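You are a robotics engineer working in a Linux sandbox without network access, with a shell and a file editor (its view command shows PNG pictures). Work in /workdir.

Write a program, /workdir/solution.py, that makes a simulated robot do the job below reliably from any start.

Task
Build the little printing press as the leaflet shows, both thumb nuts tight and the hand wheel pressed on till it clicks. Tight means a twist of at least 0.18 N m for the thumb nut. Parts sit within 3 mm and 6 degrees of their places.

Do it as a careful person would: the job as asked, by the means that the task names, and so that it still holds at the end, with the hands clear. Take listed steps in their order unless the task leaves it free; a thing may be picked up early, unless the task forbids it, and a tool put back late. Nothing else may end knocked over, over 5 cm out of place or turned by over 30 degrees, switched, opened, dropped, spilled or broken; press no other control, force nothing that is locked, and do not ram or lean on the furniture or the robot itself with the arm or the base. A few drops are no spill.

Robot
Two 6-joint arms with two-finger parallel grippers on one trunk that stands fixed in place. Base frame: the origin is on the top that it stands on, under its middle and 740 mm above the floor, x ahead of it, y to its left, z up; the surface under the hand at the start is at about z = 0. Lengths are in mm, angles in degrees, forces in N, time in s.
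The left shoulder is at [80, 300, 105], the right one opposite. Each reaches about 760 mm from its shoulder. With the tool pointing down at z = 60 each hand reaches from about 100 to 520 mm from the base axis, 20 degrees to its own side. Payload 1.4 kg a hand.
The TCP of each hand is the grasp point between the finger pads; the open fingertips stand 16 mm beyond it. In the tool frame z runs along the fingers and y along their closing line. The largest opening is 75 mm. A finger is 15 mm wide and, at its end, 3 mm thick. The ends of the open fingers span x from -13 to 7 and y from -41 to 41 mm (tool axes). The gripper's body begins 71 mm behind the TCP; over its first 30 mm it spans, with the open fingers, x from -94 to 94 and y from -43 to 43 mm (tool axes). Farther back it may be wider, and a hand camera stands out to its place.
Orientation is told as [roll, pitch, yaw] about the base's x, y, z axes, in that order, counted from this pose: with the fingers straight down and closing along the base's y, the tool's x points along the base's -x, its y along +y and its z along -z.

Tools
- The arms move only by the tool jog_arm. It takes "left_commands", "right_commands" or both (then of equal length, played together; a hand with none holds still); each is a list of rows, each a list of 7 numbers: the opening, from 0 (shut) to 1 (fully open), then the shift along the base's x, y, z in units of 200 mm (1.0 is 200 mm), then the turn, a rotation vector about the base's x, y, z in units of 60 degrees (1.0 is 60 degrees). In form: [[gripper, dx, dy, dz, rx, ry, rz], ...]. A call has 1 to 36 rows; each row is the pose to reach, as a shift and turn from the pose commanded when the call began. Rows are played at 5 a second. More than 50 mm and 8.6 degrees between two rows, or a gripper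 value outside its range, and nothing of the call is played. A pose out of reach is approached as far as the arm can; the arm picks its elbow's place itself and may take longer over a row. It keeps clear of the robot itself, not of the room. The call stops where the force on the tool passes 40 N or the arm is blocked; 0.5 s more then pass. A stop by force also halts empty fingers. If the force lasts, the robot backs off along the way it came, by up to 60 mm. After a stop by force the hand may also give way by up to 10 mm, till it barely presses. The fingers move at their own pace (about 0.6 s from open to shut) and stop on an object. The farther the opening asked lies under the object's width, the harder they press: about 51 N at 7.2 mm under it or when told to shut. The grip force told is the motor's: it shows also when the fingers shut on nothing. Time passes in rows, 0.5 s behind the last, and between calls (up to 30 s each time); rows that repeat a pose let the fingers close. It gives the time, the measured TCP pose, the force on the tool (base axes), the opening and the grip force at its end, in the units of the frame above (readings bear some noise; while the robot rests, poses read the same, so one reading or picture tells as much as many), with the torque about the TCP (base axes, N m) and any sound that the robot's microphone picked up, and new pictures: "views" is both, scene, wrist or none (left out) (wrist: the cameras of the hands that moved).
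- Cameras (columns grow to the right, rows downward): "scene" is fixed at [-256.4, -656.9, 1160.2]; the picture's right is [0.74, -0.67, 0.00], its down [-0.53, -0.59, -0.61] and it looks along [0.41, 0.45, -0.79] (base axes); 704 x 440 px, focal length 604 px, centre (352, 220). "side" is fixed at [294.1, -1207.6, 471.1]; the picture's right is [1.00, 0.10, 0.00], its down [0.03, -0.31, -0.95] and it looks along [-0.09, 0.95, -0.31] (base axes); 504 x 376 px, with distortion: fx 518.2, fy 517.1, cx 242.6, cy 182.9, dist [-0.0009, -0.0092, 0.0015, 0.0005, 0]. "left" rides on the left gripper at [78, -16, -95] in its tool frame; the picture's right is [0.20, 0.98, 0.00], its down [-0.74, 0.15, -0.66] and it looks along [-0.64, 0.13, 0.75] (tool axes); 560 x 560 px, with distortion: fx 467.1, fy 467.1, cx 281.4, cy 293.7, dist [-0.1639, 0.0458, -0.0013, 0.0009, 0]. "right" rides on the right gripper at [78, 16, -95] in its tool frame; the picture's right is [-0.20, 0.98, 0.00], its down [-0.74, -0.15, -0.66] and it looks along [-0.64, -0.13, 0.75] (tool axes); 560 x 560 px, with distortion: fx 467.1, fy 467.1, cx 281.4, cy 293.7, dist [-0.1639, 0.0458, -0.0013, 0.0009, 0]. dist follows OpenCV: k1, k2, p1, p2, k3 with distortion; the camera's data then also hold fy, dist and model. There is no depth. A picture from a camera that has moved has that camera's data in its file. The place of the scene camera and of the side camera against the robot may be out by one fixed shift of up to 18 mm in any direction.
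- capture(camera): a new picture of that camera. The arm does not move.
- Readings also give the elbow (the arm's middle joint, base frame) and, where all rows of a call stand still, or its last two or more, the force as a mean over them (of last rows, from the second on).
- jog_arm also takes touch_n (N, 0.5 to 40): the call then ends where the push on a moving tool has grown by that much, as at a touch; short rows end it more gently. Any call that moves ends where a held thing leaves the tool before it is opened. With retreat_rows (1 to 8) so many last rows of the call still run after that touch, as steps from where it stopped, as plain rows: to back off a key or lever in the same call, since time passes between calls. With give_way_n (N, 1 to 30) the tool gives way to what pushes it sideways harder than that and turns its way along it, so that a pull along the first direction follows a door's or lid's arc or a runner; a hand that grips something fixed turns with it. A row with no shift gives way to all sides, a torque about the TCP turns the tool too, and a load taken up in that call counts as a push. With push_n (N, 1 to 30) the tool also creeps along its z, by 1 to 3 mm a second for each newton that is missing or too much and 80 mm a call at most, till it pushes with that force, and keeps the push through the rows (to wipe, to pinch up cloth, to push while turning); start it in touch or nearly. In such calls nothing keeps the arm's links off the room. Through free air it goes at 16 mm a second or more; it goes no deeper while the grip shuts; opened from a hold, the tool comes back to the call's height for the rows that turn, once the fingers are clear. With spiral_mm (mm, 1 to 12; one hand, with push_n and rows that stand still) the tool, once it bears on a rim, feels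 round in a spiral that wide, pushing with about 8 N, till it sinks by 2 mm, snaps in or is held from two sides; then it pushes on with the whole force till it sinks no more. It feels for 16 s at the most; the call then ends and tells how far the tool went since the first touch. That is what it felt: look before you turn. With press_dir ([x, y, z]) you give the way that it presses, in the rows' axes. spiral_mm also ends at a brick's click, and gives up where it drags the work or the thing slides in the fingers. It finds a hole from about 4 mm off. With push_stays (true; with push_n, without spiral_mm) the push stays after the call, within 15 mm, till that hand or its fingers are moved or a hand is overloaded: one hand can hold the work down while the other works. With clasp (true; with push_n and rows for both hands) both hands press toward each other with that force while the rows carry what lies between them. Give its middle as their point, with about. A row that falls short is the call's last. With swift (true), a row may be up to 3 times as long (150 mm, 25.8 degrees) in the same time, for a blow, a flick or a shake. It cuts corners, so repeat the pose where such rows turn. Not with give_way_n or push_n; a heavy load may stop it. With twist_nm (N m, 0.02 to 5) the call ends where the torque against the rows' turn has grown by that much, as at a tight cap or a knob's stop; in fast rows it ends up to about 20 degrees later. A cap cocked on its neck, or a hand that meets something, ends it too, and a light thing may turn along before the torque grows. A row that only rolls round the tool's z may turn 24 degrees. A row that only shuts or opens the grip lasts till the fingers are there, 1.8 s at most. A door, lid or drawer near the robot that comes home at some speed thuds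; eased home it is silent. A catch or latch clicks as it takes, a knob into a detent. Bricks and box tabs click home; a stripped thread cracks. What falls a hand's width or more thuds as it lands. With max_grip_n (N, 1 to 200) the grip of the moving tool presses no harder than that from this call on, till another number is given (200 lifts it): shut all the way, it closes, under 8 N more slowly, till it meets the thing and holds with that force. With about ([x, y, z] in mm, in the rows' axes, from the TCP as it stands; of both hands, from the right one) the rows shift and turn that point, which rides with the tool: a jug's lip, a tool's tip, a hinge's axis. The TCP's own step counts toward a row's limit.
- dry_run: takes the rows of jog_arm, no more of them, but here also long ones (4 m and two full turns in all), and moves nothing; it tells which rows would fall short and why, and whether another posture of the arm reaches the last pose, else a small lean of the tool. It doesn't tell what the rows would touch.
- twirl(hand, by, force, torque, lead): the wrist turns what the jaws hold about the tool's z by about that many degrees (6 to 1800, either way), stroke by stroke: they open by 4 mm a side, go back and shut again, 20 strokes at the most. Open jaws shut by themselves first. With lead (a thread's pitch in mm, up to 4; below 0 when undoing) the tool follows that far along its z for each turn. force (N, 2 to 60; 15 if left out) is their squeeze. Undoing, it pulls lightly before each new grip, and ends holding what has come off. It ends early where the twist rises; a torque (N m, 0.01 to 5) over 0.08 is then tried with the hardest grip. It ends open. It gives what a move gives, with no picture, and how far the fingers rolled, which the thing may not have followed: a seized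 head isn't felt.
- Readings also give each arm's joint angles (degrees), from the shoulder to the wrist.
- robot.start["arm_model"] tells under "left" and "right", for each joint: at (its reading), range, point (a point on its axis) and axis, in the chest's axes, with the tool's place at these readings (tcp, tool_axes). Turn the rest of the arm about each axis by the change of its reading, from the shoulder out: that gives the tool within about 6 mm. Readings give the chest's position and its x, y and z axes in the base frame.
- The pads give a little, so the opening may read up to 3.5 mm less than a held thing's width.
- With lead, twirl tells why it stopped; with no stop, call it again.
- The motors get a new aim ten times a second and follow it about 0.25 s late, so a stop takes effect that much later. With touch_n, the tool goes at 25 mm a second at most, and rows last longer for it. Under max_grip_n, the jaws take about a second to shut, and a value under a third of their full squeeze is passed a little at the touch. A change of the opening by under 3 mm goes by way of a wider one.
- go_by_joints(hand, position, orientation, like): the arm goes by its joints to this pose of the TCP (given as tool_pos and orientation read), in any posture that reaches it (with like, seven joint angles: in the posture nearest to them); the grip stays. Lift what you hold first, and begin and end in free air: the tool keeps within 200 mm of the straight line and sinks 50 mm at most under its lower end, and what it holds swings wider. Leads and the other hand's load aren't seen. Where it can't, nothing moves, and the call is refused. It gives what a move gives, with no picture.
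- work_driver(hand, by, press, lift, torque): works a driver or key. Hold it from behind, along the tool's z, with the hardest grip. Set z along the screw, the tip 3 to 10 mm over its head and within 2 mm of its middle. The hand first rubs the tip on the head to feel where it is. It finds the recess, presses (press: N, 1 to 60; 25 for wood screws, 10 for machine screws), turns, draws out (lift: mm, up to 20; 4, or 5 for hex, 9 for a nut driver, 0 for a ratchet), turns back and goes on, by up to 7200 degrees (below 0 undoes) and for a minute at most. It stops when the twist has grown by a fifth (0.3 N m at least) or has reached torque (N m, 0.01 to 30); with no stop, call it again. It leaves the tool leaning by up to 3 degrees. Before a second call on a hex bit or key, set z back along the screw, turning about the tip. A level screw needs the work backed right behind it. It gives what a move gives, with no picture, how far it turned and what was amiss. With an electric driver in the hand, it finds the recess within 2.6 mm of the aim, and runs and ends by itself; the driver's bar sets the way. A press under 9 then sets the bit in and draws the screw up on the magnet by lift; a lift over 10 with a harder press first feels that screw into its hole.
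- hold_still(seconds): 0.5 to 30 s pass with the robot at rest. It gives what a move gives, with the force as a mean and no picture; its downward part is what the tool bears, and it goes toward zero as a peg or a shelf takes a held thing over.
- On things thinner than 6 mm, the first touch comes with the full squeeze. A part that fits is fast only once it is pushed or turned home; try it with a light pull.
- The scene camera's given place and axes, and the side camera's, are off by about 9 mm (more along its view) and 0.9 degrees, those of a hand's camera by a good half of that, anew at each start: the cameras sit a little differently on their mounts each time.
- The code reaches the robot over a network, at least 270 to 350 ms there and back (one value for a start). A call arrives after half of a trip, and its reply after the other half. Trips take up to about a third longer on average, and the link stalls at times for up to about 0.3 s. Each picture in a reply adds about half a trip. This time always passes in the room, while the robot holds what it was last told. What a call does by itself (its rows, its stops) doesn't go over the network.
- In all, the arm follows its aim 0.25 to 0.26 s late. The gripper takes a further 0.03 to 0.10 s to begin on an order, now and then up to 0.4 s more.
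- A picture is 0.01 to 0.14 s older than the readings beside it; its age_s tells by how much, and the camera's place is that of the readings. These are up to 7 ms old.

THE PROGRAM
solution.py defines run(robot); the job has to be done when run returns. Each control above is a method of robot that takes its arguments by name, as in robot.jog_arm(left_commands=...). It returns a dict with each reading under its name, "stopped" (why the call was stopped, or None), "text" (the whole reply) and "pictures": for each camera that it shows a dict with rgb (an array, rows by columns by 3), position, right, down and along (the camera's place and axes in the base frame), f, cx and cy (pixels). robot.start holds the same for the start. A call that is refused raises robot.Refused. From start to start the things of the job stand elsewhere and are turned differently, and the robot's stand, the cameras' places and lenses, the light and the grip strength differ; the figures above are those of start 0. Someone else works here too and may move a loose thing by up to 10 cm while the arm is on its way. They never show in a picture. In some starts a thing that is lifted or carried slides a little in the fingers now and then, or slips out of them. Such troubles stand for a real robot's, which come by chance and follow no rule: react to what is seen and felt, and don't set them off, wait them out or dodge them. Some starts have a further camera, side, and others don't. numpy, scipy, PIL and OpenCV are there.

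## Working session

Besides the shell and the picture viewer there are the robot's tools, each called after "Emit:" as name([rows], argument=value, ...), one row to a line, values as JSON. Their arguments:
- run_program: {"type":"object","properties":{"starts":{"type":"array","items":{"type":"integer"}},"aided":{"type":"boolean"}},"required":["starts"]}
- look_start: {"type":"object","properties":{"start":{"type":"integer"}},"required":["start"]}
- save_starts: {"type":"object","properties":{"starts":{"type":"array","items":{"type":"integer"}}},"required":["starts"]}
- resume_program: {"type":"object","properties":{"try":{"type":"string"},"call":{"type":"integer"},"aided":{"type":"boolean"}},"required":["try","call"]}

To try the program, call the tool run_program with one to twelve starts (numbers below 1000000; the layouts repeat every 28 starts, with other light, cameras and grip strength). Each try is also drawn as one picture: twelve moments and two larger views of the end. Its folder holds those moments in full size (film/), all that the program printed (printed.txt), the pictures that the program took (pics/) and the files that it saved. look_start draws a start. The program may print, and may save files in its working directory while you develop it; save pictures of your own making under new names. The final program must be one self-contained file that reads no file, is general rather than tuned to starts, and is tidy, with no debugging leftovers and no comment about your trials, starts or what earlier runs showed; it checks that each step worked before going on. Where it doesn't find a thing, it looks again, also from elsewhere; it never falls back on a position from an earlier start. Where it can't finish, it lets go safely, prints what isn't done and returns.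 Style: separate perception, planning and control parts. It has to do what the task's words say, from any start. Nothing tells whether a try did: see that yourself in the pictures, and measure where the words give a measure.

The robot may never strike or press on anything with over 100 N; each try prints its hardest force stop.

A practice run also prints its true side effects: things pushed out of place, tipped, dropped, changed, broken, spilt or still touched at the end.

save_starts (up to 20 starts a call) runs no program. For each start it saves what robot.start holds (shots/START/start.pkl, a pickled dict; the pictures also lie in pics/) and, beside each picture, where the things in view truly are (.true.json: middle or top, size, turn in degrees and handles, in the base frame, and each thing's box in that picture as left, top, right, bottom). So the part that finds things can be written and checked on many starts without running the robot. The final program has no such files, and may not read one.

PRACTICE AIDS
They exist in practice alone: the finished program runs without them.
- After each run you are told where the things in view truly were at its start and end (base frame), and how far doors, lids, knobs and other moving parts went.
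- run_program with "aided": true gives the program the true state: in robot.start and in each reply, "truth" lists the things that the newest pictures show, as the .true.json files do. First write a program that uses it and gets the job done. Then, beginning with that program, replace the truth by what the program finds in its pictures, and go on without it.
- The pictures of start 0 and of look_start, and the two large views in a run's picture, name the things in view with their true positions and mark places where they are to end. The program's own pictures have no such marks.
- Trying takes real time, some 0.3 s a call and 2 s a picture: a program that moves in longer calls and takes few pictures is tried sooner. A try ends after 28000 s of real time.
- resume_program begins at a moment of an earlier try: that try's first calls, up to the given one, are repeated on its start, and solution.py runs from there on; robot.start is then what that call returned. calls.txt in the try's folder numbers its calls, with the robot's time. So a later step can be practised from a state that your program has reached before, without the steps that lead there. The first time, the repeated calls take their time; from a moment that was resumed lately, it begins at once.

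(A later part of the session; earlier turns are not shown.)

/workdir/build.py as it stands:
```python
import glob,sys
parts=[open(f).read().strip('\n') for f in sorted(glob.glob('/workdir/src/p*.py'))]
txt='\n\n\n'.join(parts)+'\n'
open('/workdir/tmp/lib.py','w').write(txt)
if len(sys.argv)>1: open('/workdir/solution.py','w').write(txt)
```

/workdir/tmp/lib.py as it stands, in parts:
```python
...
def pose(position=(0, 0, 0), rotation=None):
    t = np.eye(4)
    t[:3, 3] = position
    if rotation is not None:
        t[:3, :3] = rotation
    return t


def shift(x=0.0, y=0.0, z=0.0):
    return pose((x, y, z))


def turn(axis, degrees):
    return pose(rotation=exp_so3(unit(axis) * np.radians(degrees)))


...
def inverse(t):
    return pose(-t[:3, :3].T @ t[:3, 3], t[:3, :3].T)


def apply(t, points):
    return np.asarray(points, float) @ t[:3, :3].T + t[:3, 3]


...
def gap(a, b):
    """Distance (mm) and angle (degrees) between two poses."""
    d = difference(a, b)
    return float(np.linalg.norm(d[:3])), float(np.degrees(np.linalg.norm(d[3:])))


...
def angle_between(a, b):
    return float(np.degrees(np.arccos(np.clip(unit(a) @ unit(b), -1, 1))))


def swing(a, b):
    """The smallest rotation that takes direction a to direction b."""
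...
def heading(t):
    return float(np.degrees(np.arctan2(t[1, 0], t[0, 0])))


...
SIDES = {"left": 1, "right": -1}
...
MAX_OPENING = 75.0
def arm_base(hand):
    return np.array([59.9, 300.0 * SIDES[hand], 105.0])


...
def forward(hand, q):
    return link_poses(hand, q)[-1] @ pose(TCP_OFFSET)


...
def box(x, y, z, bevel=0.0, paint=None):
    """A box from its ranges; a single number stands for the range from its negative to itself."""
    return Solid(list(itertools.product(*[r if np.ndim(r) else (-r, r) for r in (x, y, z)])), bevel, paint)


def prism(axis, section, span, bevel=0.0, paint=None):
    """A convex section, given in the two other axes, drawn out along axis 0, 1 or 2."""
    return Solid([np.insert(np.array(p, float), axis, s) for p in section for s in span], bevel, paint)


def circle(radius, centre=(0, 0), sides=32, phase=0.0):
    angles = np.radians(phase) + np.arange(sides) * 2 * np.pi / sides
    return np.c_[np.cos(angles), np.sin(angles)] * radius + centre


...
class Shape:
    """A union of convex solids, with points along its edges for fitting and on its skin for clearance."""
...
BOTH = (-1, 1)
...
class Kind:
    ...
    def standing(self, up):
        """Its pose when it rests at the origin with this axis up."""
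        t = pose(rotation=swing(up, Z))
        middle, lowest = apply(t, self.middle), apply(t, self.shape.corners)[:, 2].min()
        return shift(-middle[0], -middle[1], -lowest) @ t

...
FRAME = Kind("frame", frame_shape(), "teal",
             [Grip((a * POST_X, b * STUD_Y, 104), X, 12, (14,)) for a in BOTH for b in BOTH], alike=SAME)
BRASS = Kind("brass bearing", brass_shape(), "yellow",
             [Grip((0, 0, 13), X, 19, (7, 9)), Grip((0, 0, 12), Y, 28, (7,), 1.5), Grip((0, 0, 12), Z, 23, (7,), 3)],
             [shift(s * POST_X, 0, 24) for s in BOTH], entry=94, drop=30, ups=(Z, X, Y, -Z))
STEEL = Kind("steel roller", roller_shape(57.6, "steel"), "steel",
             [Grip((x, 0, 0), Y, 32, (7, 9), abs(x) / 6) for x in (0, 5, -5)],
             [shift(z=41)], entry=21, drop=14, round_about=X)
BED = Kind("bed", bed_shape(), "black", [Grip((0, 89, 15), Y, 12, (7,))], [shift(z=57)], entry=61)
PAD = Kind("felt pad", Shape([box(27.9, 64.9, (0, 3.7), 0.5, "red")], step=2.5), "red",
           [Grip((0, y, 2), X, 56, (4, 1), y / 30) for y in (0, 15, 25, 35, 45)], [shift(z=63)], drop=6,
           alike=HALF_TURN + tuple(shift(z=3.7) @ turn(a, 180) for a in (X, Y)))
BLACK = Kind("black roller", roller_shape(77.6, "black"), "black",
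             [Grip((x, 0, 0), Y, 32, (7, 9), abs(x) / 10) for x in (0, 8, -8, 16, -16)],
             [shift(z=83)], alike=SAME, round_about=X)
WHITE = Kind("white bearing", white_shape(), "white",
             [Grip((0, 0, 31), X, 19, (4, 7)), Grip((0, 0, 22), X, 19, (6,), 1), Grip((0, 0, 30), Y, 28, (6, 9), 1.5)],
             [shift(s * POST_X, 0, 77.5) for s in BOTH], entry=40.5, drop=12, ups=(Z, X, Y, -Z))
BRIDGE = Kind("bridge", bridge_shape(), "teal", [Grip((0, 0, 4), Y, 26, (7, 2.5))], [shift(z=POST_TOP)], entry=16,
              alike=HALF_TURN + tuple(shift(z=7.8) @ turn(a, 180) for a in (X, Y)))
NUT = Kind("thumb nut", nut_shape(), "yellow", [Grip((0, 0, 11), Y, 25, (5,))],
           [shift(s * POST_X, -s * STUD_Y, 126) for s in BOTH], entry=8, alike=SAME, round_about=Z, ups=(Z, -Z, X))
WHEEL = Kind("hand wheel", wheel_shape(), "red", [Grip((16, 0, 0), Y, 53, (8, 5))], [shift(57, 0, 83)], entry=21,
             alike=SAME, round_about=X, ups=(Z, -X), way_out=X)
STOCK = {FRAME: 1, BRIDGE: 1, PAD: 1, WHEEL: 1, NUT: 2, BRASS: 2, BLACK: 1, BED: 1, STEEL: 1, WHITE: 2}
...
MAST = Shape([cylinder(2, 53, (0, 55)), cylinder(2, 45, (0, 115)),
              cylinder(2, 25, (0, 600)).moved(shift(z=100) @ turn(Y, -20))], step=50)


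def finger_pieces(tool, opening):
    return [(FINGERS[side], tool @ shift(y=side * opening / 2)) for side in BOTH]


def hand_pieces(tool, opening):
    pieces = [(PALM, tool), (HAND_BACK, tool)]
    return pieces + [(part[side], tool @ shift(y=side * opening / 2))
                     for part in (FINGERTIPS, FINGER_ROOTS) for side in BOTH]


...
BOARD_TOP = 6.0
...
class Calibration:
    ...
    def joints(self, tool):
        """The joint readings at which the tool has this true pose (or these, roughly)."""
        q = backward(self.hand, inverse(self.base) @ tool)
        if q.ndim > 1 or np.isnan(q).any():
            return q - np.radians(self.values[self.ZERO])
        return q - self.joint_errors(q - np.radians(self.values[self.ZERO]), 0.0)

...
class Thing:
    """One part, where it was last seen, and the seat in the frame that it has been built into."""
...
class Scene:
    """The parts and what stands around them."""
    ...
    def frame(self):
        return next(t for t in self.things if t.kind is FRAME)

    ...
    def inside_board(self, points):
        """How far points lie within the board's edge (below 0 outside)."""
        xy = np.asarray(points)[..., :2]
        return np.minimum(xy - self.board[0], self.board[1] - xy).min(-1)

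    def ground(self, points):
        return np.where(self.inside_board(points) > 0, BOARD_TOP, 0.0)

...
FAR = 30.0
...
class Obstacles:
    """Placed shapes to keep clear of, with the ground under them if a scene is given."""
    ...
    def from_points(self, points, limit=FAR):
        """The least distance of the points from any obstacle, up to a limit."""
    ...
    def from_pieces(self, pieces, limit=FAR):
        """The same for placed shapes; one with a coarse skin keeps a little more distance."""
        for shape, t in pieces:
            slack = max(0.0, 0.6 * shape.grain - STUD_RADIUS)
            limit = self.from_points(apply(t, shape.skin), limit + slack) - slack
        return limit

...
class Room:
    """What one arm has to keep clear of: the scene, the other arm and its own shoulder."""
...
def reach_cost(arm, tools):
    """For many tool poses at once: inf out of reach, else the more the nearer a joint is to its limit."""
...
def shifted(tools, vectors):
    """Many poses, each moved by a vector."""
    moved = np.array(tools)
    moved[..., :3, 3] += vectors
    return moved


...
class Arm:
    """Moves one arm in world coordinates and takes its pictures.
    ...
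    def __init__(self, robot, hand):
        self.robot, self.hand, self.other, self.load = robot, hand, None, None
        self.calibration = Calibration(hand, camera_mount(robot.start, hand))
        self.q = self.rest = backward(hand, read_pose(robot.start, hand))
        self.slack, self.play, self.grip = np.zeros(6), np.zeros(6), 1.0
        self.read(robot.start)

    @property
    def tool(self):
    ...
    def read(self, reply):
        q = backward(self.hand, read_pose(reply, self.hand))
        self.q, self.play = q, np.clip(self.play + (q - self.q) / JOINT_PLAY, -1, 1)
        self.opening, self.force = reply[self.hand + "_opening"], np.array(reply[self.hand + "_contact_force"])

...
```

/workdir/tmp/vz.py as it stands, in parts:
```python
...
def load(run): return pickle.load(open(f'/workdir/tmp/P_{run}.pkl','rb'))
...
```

View /workdir/tmp/a.png

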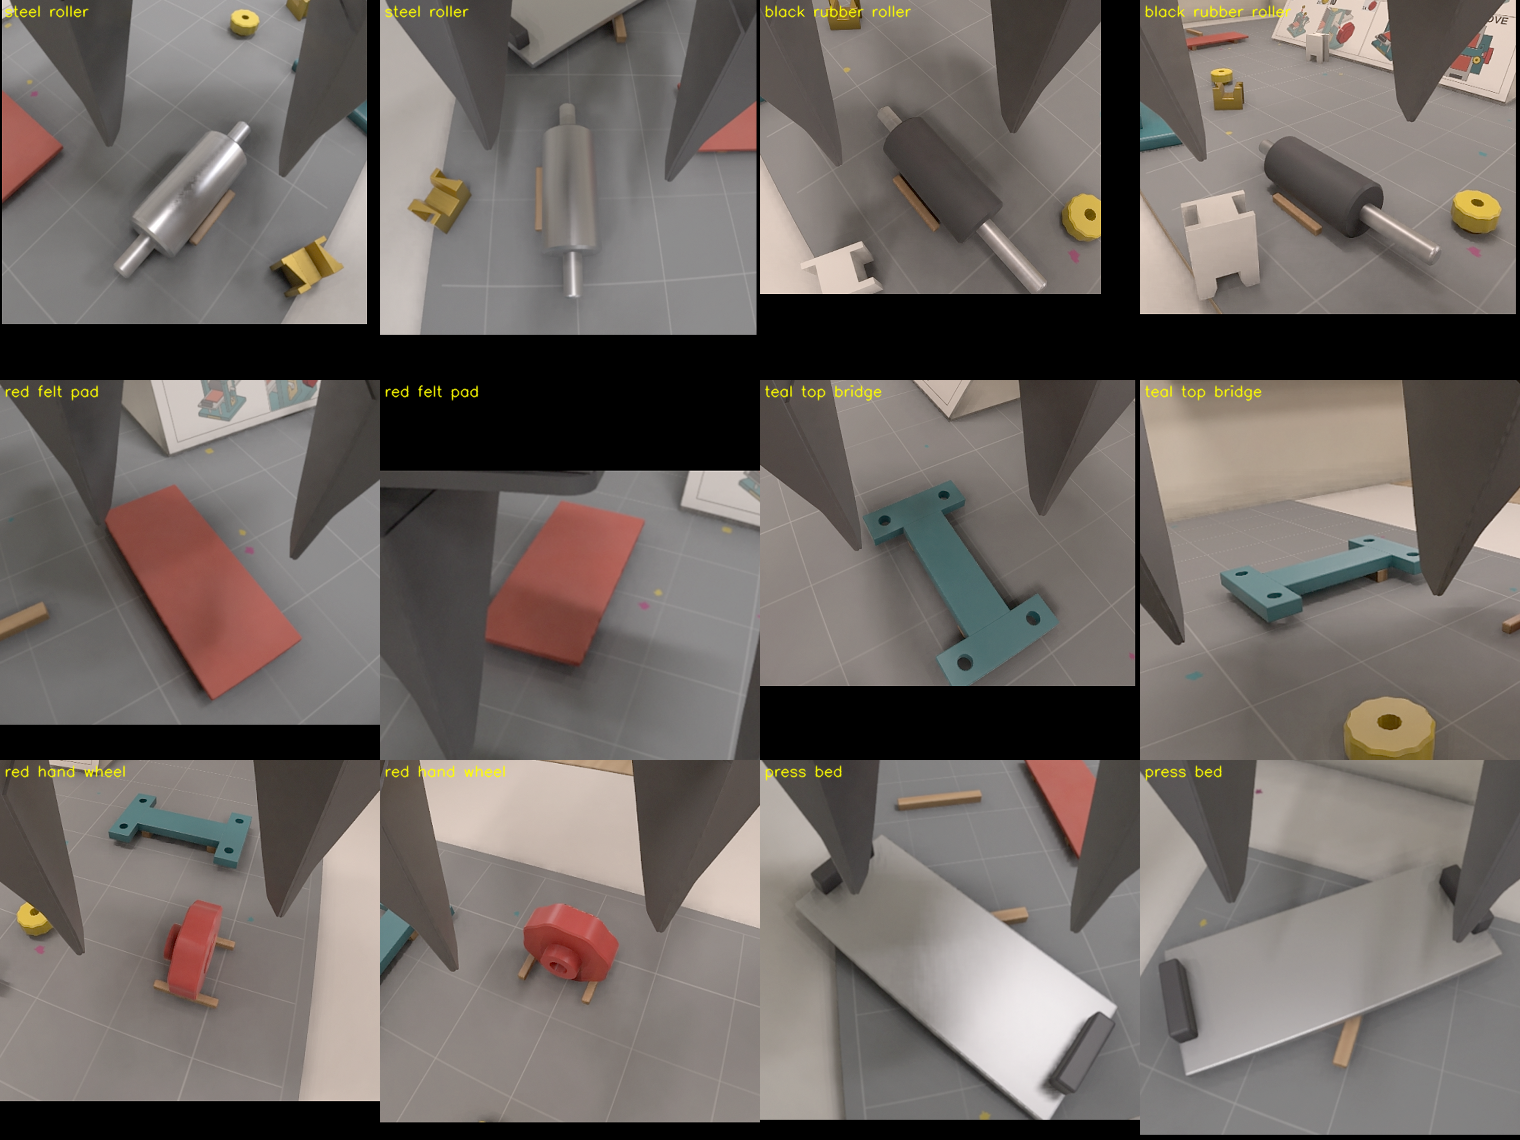

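```bash
cd /workdir && cat > src/p65_grasps.py <<'EOF'
# =============================================================================
# PLANNING: grasps, and the way of a part from where it lies to its seat
# =============================================================================

FINGERTIP = np.array([-1.3, 0.0, 16.0])
LET_GO = 5.0            # how much the fingers open to let go
HOVER = 6.0             # distance before the close fit at which a part is lined up
BACK_OFF = 40.0         # length of the straight way to a grasp
RELAY_COST = 8.0


@dataclass(eq=False)
class Grasp:
    """The tool's pose in a part's frame, and the width between the pads."""
    tool: np.ndarray
    width: float
    cost: float = 0.0


@lru_cache(maxsize=None)
def grasps_of(kind):
    """All different grasps of a kind of part."""
    part, grasps, seen = Obstacles([(kind.shape, np.eye(4))]), [], np.zeros((1, 4, 4))
    for grip in kind.grips:
        for lead, roll, pitch in itertools.product(grip.leads, (0, 180), np.arange(0, 360, 7.5)):
            tool = (pose(grip.point, swing(Y, grip.across)) @ turn(Z, roll) @ turn(Y, pitch)
                    @ shift(*(lead * Z - FINGERTIP)))
            if np.abs(seen - tool).max((1, 2)).min() > 0.02:
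                seen = np.vstack([seen, kind.symmetries @ tool])
                if part.from_pieces(hand_pieces(tool, grip.width + LET_GO), 3) > 1.0:
                    grasps.append(Grasp(tool, grip.width, grip.cost + 0.1 * grip.leads.index(lead)))
    return grasps


def awkwardness(tools):
    """A cost for a tool that leans, above all about its x."""
    return 2.5 * (1 + tools[..., 2, 2]) + 25 * tools[..., 2, 1] ** 2


def lowest_point(tools, opening):
    corners = np.vstack([apply(t, shape.corners) for shape, t in hand_pieces(np.eye(4), opening)])
    return (tools[..., 2, :3] @ corners.T).min(-1) + tools[..., 2, 3]


class SeatTable:
    """How near to a seat each pose of the tool can bring a part. All poses are in the frame's axes."""

    def __init__(self, kind, seat, filled):
        self.kind, self.seat, self.known = kind, seat, {}
        self.obstacles = Obstacles([(FRAME.shape, np.eye(4)), (TABLE, np.eye(4))] + [(k.shape, t) for k, t in filled])

    def release(self, tool, width):
        """The least distance from the seat that the hand can reach, and its clearance up to there."""
        key = (tool.round(1).tobytes(), width)
        if key not in self.known:
            kind, self.known[key] = self.kind, (np.inf, 0.0)
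            near = np.unique(np.r_[np.arange(0, kind.drop, 3 if kind.drop > 8 else 1), kind.drop])[::-1]
            least = 8.0
            for height in np.r_[np.arange(kind.drop + 12, kind.entry + 2 * HOVER, 12), near]:
                pieces = hand_pieces(pose(height * kind.way_out) @ tool, width + LET_GO)
                least = self.obstacles.from_pieces(pieces, least)
                if least < 1.0 or (least < 3.0 and least < self.known[key][1] - 0.5):
                    break
                if height <= kind.drop:
                    self.known[key] = (float(height), least)
        return self.known[key]

    def cost(self, tool, width):
        height, clearance = self.release(tool, width)
        return np.inf if clearance < 1 else 1.5 * height / self.kind.drop + 4 / clearance


@dataclass(eq=False)
class Handling:
    """An arm at a part, to take it or to leave it."""
    arm: "Arm"
    grasp: Grasp
    part: np.ndarray
    seat: np.ndarray = None

    @property
    def tool(self):
        return self.part @ self.grasp.tool


def free_spots(scene, radius, without, near, count):
    """Level places with room around them, near the given points."""
    obstacles = Obstacles(scene.obstacles(without))
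    ring = np.vstack([np.c_[circle(r, sides=16), np.zeros(16)] for r in (0.3 * radius, 0.65 * radius, radius)])
    spots = []
    for centre in near:
        offsets = np.array(list(itertools.product(np.arange(-120, 121, 20), np.arange(-140, 141, 20), [0])))
        points = centre + offsets
        points = points[(np.abs(scene.inside_board(points)) > radius + 12) & (scene.inside_board(points) > -120)]
        points[:, 2] = scene.ground(points)
        room = np.array([obstacles.from_points(p + ring + 5 * Z, 60) for p in points])
        merit = room - 0.15 * np.linalg.norm(points - centre, axis=1) - 25 * (points[:, 2] < BOARD_TOP)
        for _ in range(count):
            for spot in spots:
                merit[np.linalg.norm(points - spot, axis=1) < 70] = -np.inf
            merit[room < 12] = -np.inf
            if len(points) and np.isfinite(merit.max()):
                spots.append(points[np.argmax(merit)])
    return spots


class Transfer:
    """Finds the cheapest chain of takings and leavings that brings a part to one of its seats.

    A station is a resting pose of the part: 0 where it lies, 1 the seats, the others places
    where it can be set down to be taken anew. A hold is a grasp in one of the arms.
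    """

    SOURCE, GOAL = 0, 1

    def __init__(self, arms, scene, thing, tables, shun=()):
        self.arms, self.scene, self.thing, self.kind, self.shun = arms, scene, thing, thing.kind, shun
        self.holder = next((arm for arm in arms if arm.load and arm.load.thing is thing), None)
        self.grasps = list(grasps_of(self.kind))
        if self.holder:
            self.grasps.append(Grasp(inverse(self.holder.load.pose), self.holder.load.grasp.width))
        self.tools = np.array([g.tool for g in self.grasps])
        self.rooms = {arm: Room(arm, scene, [thing], arm.other.parking) for arm in arms}
        self.others = Obstacles(scene.obstacles([thing]))
        self.rows = {key: [] for key in ("station", "hold", "part", "take", "leave")}
        self.tables, self.checked, self.stations = {}, set(), 2
        if not self.holder:
            self.add_source()
        for table in tables:
            self.add_seat(table)

    def add(self, stations, grasps, parts, take, leave, lifts):
        """Adds, for each arm, those of the rows that it reaches with the part at all of the lifts."""
        tools = parts @ self.tools[grasps]
        first = len(self.rows["hold"])
        for k, arm in enumerate(self.arms):
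            cost = awkwardness(tools) + np.max([reach_cost(arm, shifted(tools, lift)) for lift in lifts], 0)
            keep = np.isfinite(cost)
            new = dict(station=stations, hold=grasps + k * len(self.grasps), part=parts,
                       take=cost + take + np.array([g.cost for g in self.grasps])[grasps], leave=cost + leave)
            for key, values in new.items():
                old = self.rows[key]
                self.rows[key] = np.concatenate([old, values[keep]]) if len(old) else values[keep]
        return range(first, len(self.rows["hold"]))

    def pairs(self, parts, steepest):
        """The grasps and part poses with the fingers pointing down enough and closing nearly level."""
        tools = parts[:, None] @ self.tools
        p, g = np.nonzero((tools[..., 2, 2] < -np.cos(np.radians(steepest))) & (np.abs(tools[..., 2, 1]) < 0.5))
        return p, g, tools[p, g]

    def add_source(self):
        parts = self.thing.pose @ self.kind.symmetries
        p, g, tools = self.pairs(parts, 60)
        keep = lowest_point(tools, 30) > 0
        self.add(np.full(keep.sum(), self.SOURCE), g[keep], parts[p[keep]], 0.0, np.inf, [0 * Z, 15 * Z])

    def add_seat(self, table):
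        out = self.scene.frame.pose[:3, :3] @ self.kind.way_out
        parts = self.scene.frame.pose @ table.seat @ self.kind.symmetries
        p, g, _ = self.pairs(parts, 95)
        lifts = [out * self.kind.drop, out * (self.kind.entry + HOVER)]
        for row in self.add(np.full(len(p), self.GOAL), g, parts[p], np.inf, 0.0, lifts):
            self.tables[row] = table

    def add_relays(self):
        """Stations between the arms and before each of them, in each of the part's resting poses."""
        kind = self.kind
        near = [np.array([260.0, y, 0]) for y in (0, 230, -230)]
        spots = free_spots(self.scene, kind.radius, [self.thing], near, 2)
        places = np.array([pose(s) @ turn(Z, yaw) for s in spots for yaw in range(0, 360, 30)]).reshape(-1, 4, 4)
        upright = (self.thing.pose @ kind.symmetries)[:, 2, :3] @ kind.ups[0]
        turning = upright.max() < 0.8
        tilts = [np.eye(4)] + [turn(axis, 14 * s) for axis in (X, Y) for s in BOTH if turning]
        for up in kind.ups if turning else kind.ups[:1]:
            stations = self.stations + np.arange(len(places))
            self.stations += len(places)
            for k, tilt in enumerate(tilts):
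                resting = tilt @ kind.standing(up)
                parts = shift(z=-apply(resting, kind.shape.corners)[:, 2].min()) @ resting @ kind.symmetries
                p, g, tools = self.pairs(parts, 45)
                keep = (np.abs(tools[:, 2, 1]) < 0.12) & (lowest_point(tools, 30) > (-3.5 if kind is PAD else 1.0))
                if keep.any() and len(places):
                    placed = (places[:, None] @ parts[p[keep]]).reshape(-1, 4, 4)
                    self.add(np.repeat(stations, keep.sum()), np.tile(g[keep], len(places)), placed,
                             np.inf if k else 0.0, 2.0 if k else 0.0, [8 * Z])

    def handling(self, row):
        arm, grasp = divmod(self.rows["hold"][row], len(self.grasps))
        table = self.tables.get(row)
        return Handling(self.arms[arm], self.grasps[grasp], self.rows["part"][row], table and table.seat)

    def approach(self, handling):
        """The opening with which to come to a lying part, and the clearance from other things."""
        part, best = Obstacles([(self.kind.shape, handling.part)]), (MAX_OPENING, -FAR)
        for spare in (18, 12, 7):
            opening, least = min(handling.grasp.width + spare, MAX_OPENING), spare / 2
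            for back in (0, 12, 25, BACK_OFF):
                pieces = hand_pieces(handling.tool @ shift(z=-back), opening)
                least = min(self.others.from_pieces(pieces, least), part.from_pieces(pieces, least) + 2)
            best = max(best, (opening, least), key=lambda option: option[1])
            if least > 4:
                break
        return best

    def extra_cost(self, row):
        """What a close look at the clearances adds to a row's cost."""
        h, table = self.handling(row), self.tables.get(row)
        if table:
            local = inverse(self.scene.frame.pose) @ h.tool
            cost, out = table.cost(local, h.grasp.width), self.scene.frame.pose[:3, :3] @ self.kind.way_out
            if not np.isfinite(cost):
                return cost
            tool, opening = shifted(h.tool, out * table.release(local, h.grasp.width)[0]), h.grasp.width + LET_GO
        else:
            opening, clearance = self.approach(h)
            if clearance < 1.5:
                return np.inf
            on_purpose = 4 * Z if self.kind is PAD and self.rows["station"][row] != self.SOURCE else 0
            cost, tool = 6 / clearance, shifted(h.tool, on_purpose)
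            cost += 3 * sum(gap(h.tool, earlier)[0] < 8 and gap(h.tool, earlier)[1] < 10 for earlier in self.shun)
        return cost if self.rooms[h.arm].clearance(h.arm.calibration.joints(tool), opening, limit=2) > 0.5 else np.inf

    def chain(self):
        """The rows of the cheapest chain by the costs as they stand."""
        r, holds = self.rows, len(self.arms) * len(self.grasps)
        if not len(r["hold"]):
            return None
        own = np.arange(holds) % len(self.grasps) >= len(grasps_of(self.kind))
        take = np.where(own[r["hold"]], np.inf, r["take"])
        lying = np.full(self.stations, np.inf)
        for _ in range(5 if self.stations > 2 else 1):
            onward = np.where(np.arange(self.stations) == self.GOAL, 0.0, lying + RELAY_COST)
            leaving, held = r["leave"] + onward[r["station"]], np.full(holds, np.inf)
            np.minimum.at(held, r["hold"], leaving)
            taking = take + held[r["hold"]]
            np.minimum.at(lying, r["station"], taking)
        rows, station = [], self.SOURCE
        while station != self.GOAL:
            if self.holder and not rows:
                hold = (self.arms.index(self.holder) + 1) * len(self.grasps) - 1
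                if not np.isfinite(held[hold]):
                    return None
            elif np.isfinite(lying[station]) and len(rows) < 12:
                rows.append(int(np.argmin(np.where(r["station"] == station, taking, np.inf))))
                hold = r["hold"][rows[-1]]
            else:
                return None
            rows.append(int(np.argmin(np.where(r["hold"] == hold, leaving, np.inf))))
            station = r["station"][rows[-1]]
        return rows

    def check(self, row):
        self.checked.add(row)
        extra = self.extra_cost(row)
        self.rows["take"][row] += extra
        self.rows["leave"][row] += extra

    def search(self, patience):
        """Checks the rows of the cheapest chain until one stands; a checked row is given a head start."""
        for _ in range(patience):
            rows = self.chain()
            if rows is None:
                return None
            fresh = [row for row in rows if row not in self.checked]
            if not fresh:
                return [self.handling(row) for row in rows]
            for row in fresh:
                self.check(row)
                for key in ("take", "leave"):
                    self.rows[key][row] -= 1.6
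        return None

    def plan(self):
        """Takings and leavings in turn (a held part's begin with a leaving), or None."""
        direct = self.search(2000)
        if direct is None:
            self.add_relays()
        return direct or self.search(1500)
EOF
python3 - <<'EOF'
import re
p='/workdir/src/p16_parts.py'; s=open(p).read()
s=s.replace('''def finger_pieces(tool''','''TABLE = Shape([box(600, 600, (-20, 0))], step=1000)


def finger_pieces(tool''').replace('''shift(z=100) @ turn(Y, -20))], step=50)


TABLE''','''shift(z=100) @ turn(Y, -20))], step=50)
TABLE''')
open(p,'w').write(s)
p='/workdir/src/p70_arm.py'; s=open(p).read()
s=s.replace('''        self.read(robot.start)

''','''        self.parking = np.radians([45 * SIDES[hand], -25, 100, 60, 0, 0])
        self.read(robot.start)

''',1)
open(p,'w').write(s)
EOF
python3 build.py
cat > tmp/tru.py <<'EOF'
import sys,pickle,time; sys.path.insert(0,'/workdir/tmp')
from lib import *
np.set_printoptions(precision=2,suppress=True,linewidth=200)
NAMES={'press frame':FRAME,'brass lower bearing':BRASS,'white upper bearing':WHITE,'steel roller':STEEL,'black rubber roller':BLACK,'press bed':BED,'red felt pad':PAD,'teal top bridge':BRIDGE,'thumb nut':NUT,'red hand wheel':WHEEL}
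OFF={FRAME:shift(z=-67),BRASS:shift(z=-11.6),WHITE:shift(z=-20),NUT:shift(z=-8),STEEL:turn(Z,90),BLACK:turn(Z,90)@shift(-10),BRIDGE:shift(z=-4),PAD:shift(z=-2),BED:shift(z=-11),WHEEL:turn(Z,-90)@shift(-12.5)}
def truth_things(tr,W=np.eye(4)):
    return [Thing(NAMES[t['name']],W@shift(*t['centre'])@turn(Z,t['yaw'])@OFF[NAMES[t['name']]]) for t in tr if t['name'] in NAMES]
def board_pose(tr):
    b=[t for t in tr if t['name']=='grey work board'][0]; return shift(*b['centre'][:2],0)@turn(Z,b['yaw']+90)
def seed(scene,tr,W):
    scene.things=truth_things(tr,W); B=W@board_pose(tr); c=B[:2,3]
    scene.board=np.array([c-(270,460),c+(270,460)])
    scene.fixtures=[(MAST,W),(Shape([prism(1,[(58,0),(270,0),(200,275),(185,275)],(-215,215))],step=100),B)]
class FakeRobot:
    def __init__(s,n): s.start=pickle.load(open(f'/workdir/shots/{n}/start.pkl','rb'))
def fake(n):
    r=FakeRobot(n); arms=[Arm(r,h) for h in SIDES]; arms[0].other,arms[1].other=arms[1],arms[0]
    tr=pickle.load(open('/workdir/tmp/T.pkl','rb'))[n]; B=board_pose(tr); W=turn(Z,-heading(B))
    for a in arms:
        foot=arm_base(a.hand); a.calibration.values[:2]=(apply(W,foot)-foot)[:2]; a.calibration.values[5]=-heading(B); a.q=a.rest=a.parking
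    sc=Scene(); seed(sc,tr,W); return arms,sc
def rel(h):
    t=h.tool; return f"{h.arm.hand[0]} tcp{t[:3,3].round()} lean{angle_between(t[:3,2],-Z):.0f} w{h.grasp.width} q{np.degrees(h.arm.calibration.joints(t)).round()} g{h.grasp.tool[:3,3].round()}"
EOF
cat > tmp/t1.py <<'EOF'
from tru import *
for k in STOCK:
    t=time.time(); print(k.name,len(grasps_of(k)),round(time.time()-t,2))
n=int(sys.argv[1]); arms,sc=fake(n)
print('park',forward('left',arms[0].parking)[:3,3], 'frame',sc.frame.pose[:3,3],heading(sc.frame.pose))
filled=[]
for kind in (BRASS,STEEL,BED,PAD,BLACK,WHITE,BRIDGE,NUT,WHEEL):
    things=[t for t in sc.things if t.kind is kind]
    for th,seat in zip(things,kind.seats):
        t=time.time(); tb=SeatTable(kind,seat,filled); tr=Transfer(arms,sc,th,[tb]); pl=tr.plan()
        print(kind.name,th.pose[:3,3].round(),'%.1fs'%(time.time()-t),len(tr.checked),len(tr.rows['hold']),None if pl is None else tb.release(inverse(sc.frame.pose)@pl[-1].tool,pl[-1].grasp.width))
        for h in pl or []: print('     ',rel(h))
        th.pose=sc.frame.pose@seat; th.seat=seat; filled=filled+[(kind,seat)]
EOF
cd tmp && python3 t1.py 1
```

```text
frame 190 1.35
bridge 56 0.2
felt pad 790 1.13
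hand wheel 96 0.15
thumb nut 48 0.06
brass bearing 192 0.23
black roller 454 1.4
bed 12 0.09
steel roller 144 0.57
white bearing 240 0.28
park [249.66 489.76 264.6 ] frame [213.36 133.3    6.  ] 178.00000000000003
brass bearing [335.  48.   6.] 0.0s 2 195 (18.0, 3.3507285601804027)
      l tcp[333.  46.  28.] lean8 w19 q[-39.  24.  97.  59.  -7. -87.] g[-0.  2. 22.]
      l tcp[259. 134.  52.] lean8 w19 q[-43.   1. 120.  54.   6.  48.] g[-0.  2. 22.]
brass bearing [484.  26.   6.] 0.0s 2 108 (24.0, 3.313316501626491)
      l tcp[479.  24.  27.] lean23 w19 q[-35.  48.  58.  61. -18. -55.] g[-0.  5. 21.]
      l tcp[168. 140.  51.] lean23 w19 q[-51. -26. 142.  47.  15.  37.] g[-0.  5. 21.]
steel roller [271. 311.  22.] 1.6s 233 1562 (12.0, 1.871014416511736)
      l tcp[271. 315.  28.] lean23 w32 q[ 12.  -8. 134.  59.  22. 102.] g[-4.  0.  6.]
      l tcp[209. 133.  53.] lean23 w32 q[-52. -17. 135.  47. -17. -49.] g[-4.  0.  6.]
bed [364. 523.  12.] 0.0s 2 18 (0.0, 7.999999999999998)
      l tcp[414. 449.  36.] lean8 w12 q[ 25.  29.  88.  56.  -2. -12.] g[ 2. 89. 24.]
      l tcp[208.  44.  87.] lean8 w12 q[-56.   6. 106.  64.  -5. -55.] g[ 2. 89. 24.]
felt pad [419. 367.  14.] 2.9s 580 1498 (6.0, 3.689908848082072)
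      l tcp[364. 367.  27.] lean38 w56 q[ 17.  -9. 141.  11.  10.  13.] g[-0. 55. 13.]
      l tcp[215. 188.  82.] lean38 w56 q[-15. -28. 137.  60.  37.  73.] g[-0. 55. 13.]
black roller [275. -89.  22.] 0.0s 2 2150 (0.0, 7.476057258535549)
      r tcp[275. -93.  30.] lean22 w32 q[ 41.   4. 123.  39. -18. -48.] g[ 5.  0. -8.]
      r tcp[209. 133.  97.] lean22 w32 q[74. 42. 52. 79. 21. 74.] g[ 5.  0. -8.]
white bearing [ 222. -136.    6.] 0.0s 2 309 (0.0, 4.790513173317716)
      l tcp[ 220. -132.   48.] lean15 w19 q[-69.  39.  69.  57.   0.  -1.] g[-0.  4. 42.]
      l tcp[259. 136. 126.] lean15 w19 q[-38.  -6. 109.  68.  12.  51.] g[-0.  4. 42.]
white bearing [ 546. -238.    6.] 0.0s 2 139 (0.0, 3.970492802285415)
      r tcp[ 543. -242.   48.] lean23 w19 q[  6.  45.  60.  60. -17. -48.] g[-0.  6. 42.]
      r tcp[167. 129. 125.] lean23 w19 q[ 75.  28.  70.  60.  -6. -12.] g[-0.  6. 42.]
bridge [ 454. -223.   14.] 0.1s 6 407 (0.0, 7.999999999999998)
      r tcp[ 454. -222.   31.] lean0 w26 q[ 6. 32. 86. 63. -0. 95.] g[  1.   0. -10.]
      r tcp[ 279. -101.   23.] lean0 w26 q[ 41.  20. 105.  55.  -1.  10.] g[  1.   0. -10.]
      l tcp[ 279. -101.   23.] lean0 w26 q[-55.  44.  67.  69.   1. -86.] g[  1.   0. -10.]
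      l tcp[212. 133. 141.] lean0 w26 q[-40.  -3. 105.  79.   1. -39.] g[  1.   0. -10.]
thumb nut [404. 150.   6.] 0.0s 2 472 (0.0, 4.810521562527453)
      l tcp[400. 152.  27.] lean15 w25 q[-23.  20. 103.  42.   1.   3.] g[-4.  0. 21.]
      l tcp[256. 114. 153.] lean15 w25 q[-43.  -5. 102.  68.   1.   3.] g[-4.  0. 21.]
thumb nut [500. -22.   6.] 0.1s 5 272 (0.0, 4.223816323558123)
      r tcp[494. -22.  27.] lean23 w25 q[35. 51. 54. 55. 11. 29.] g[-5.  0. 21.]
      r tcp[167. 151. 153.] lean23 w25 q[77. 35. 52. 70.  0.  3.] g[-5.  0. 21.]
hand wheel [ 330. -257.   33.] 0.0s 2 447 (0.0, 7.999999999999998)
      r tcp[ 330. -273.   41.] lean7 w53 q[ -7.   6. 120.  55.  -7.  82.] g[16.  0.  8.]
      r tcp[141. 136.  97.] lean7 w53 q[ 88.  39.  59.  81.   7. -91.] g[16.  0.  8.]
```

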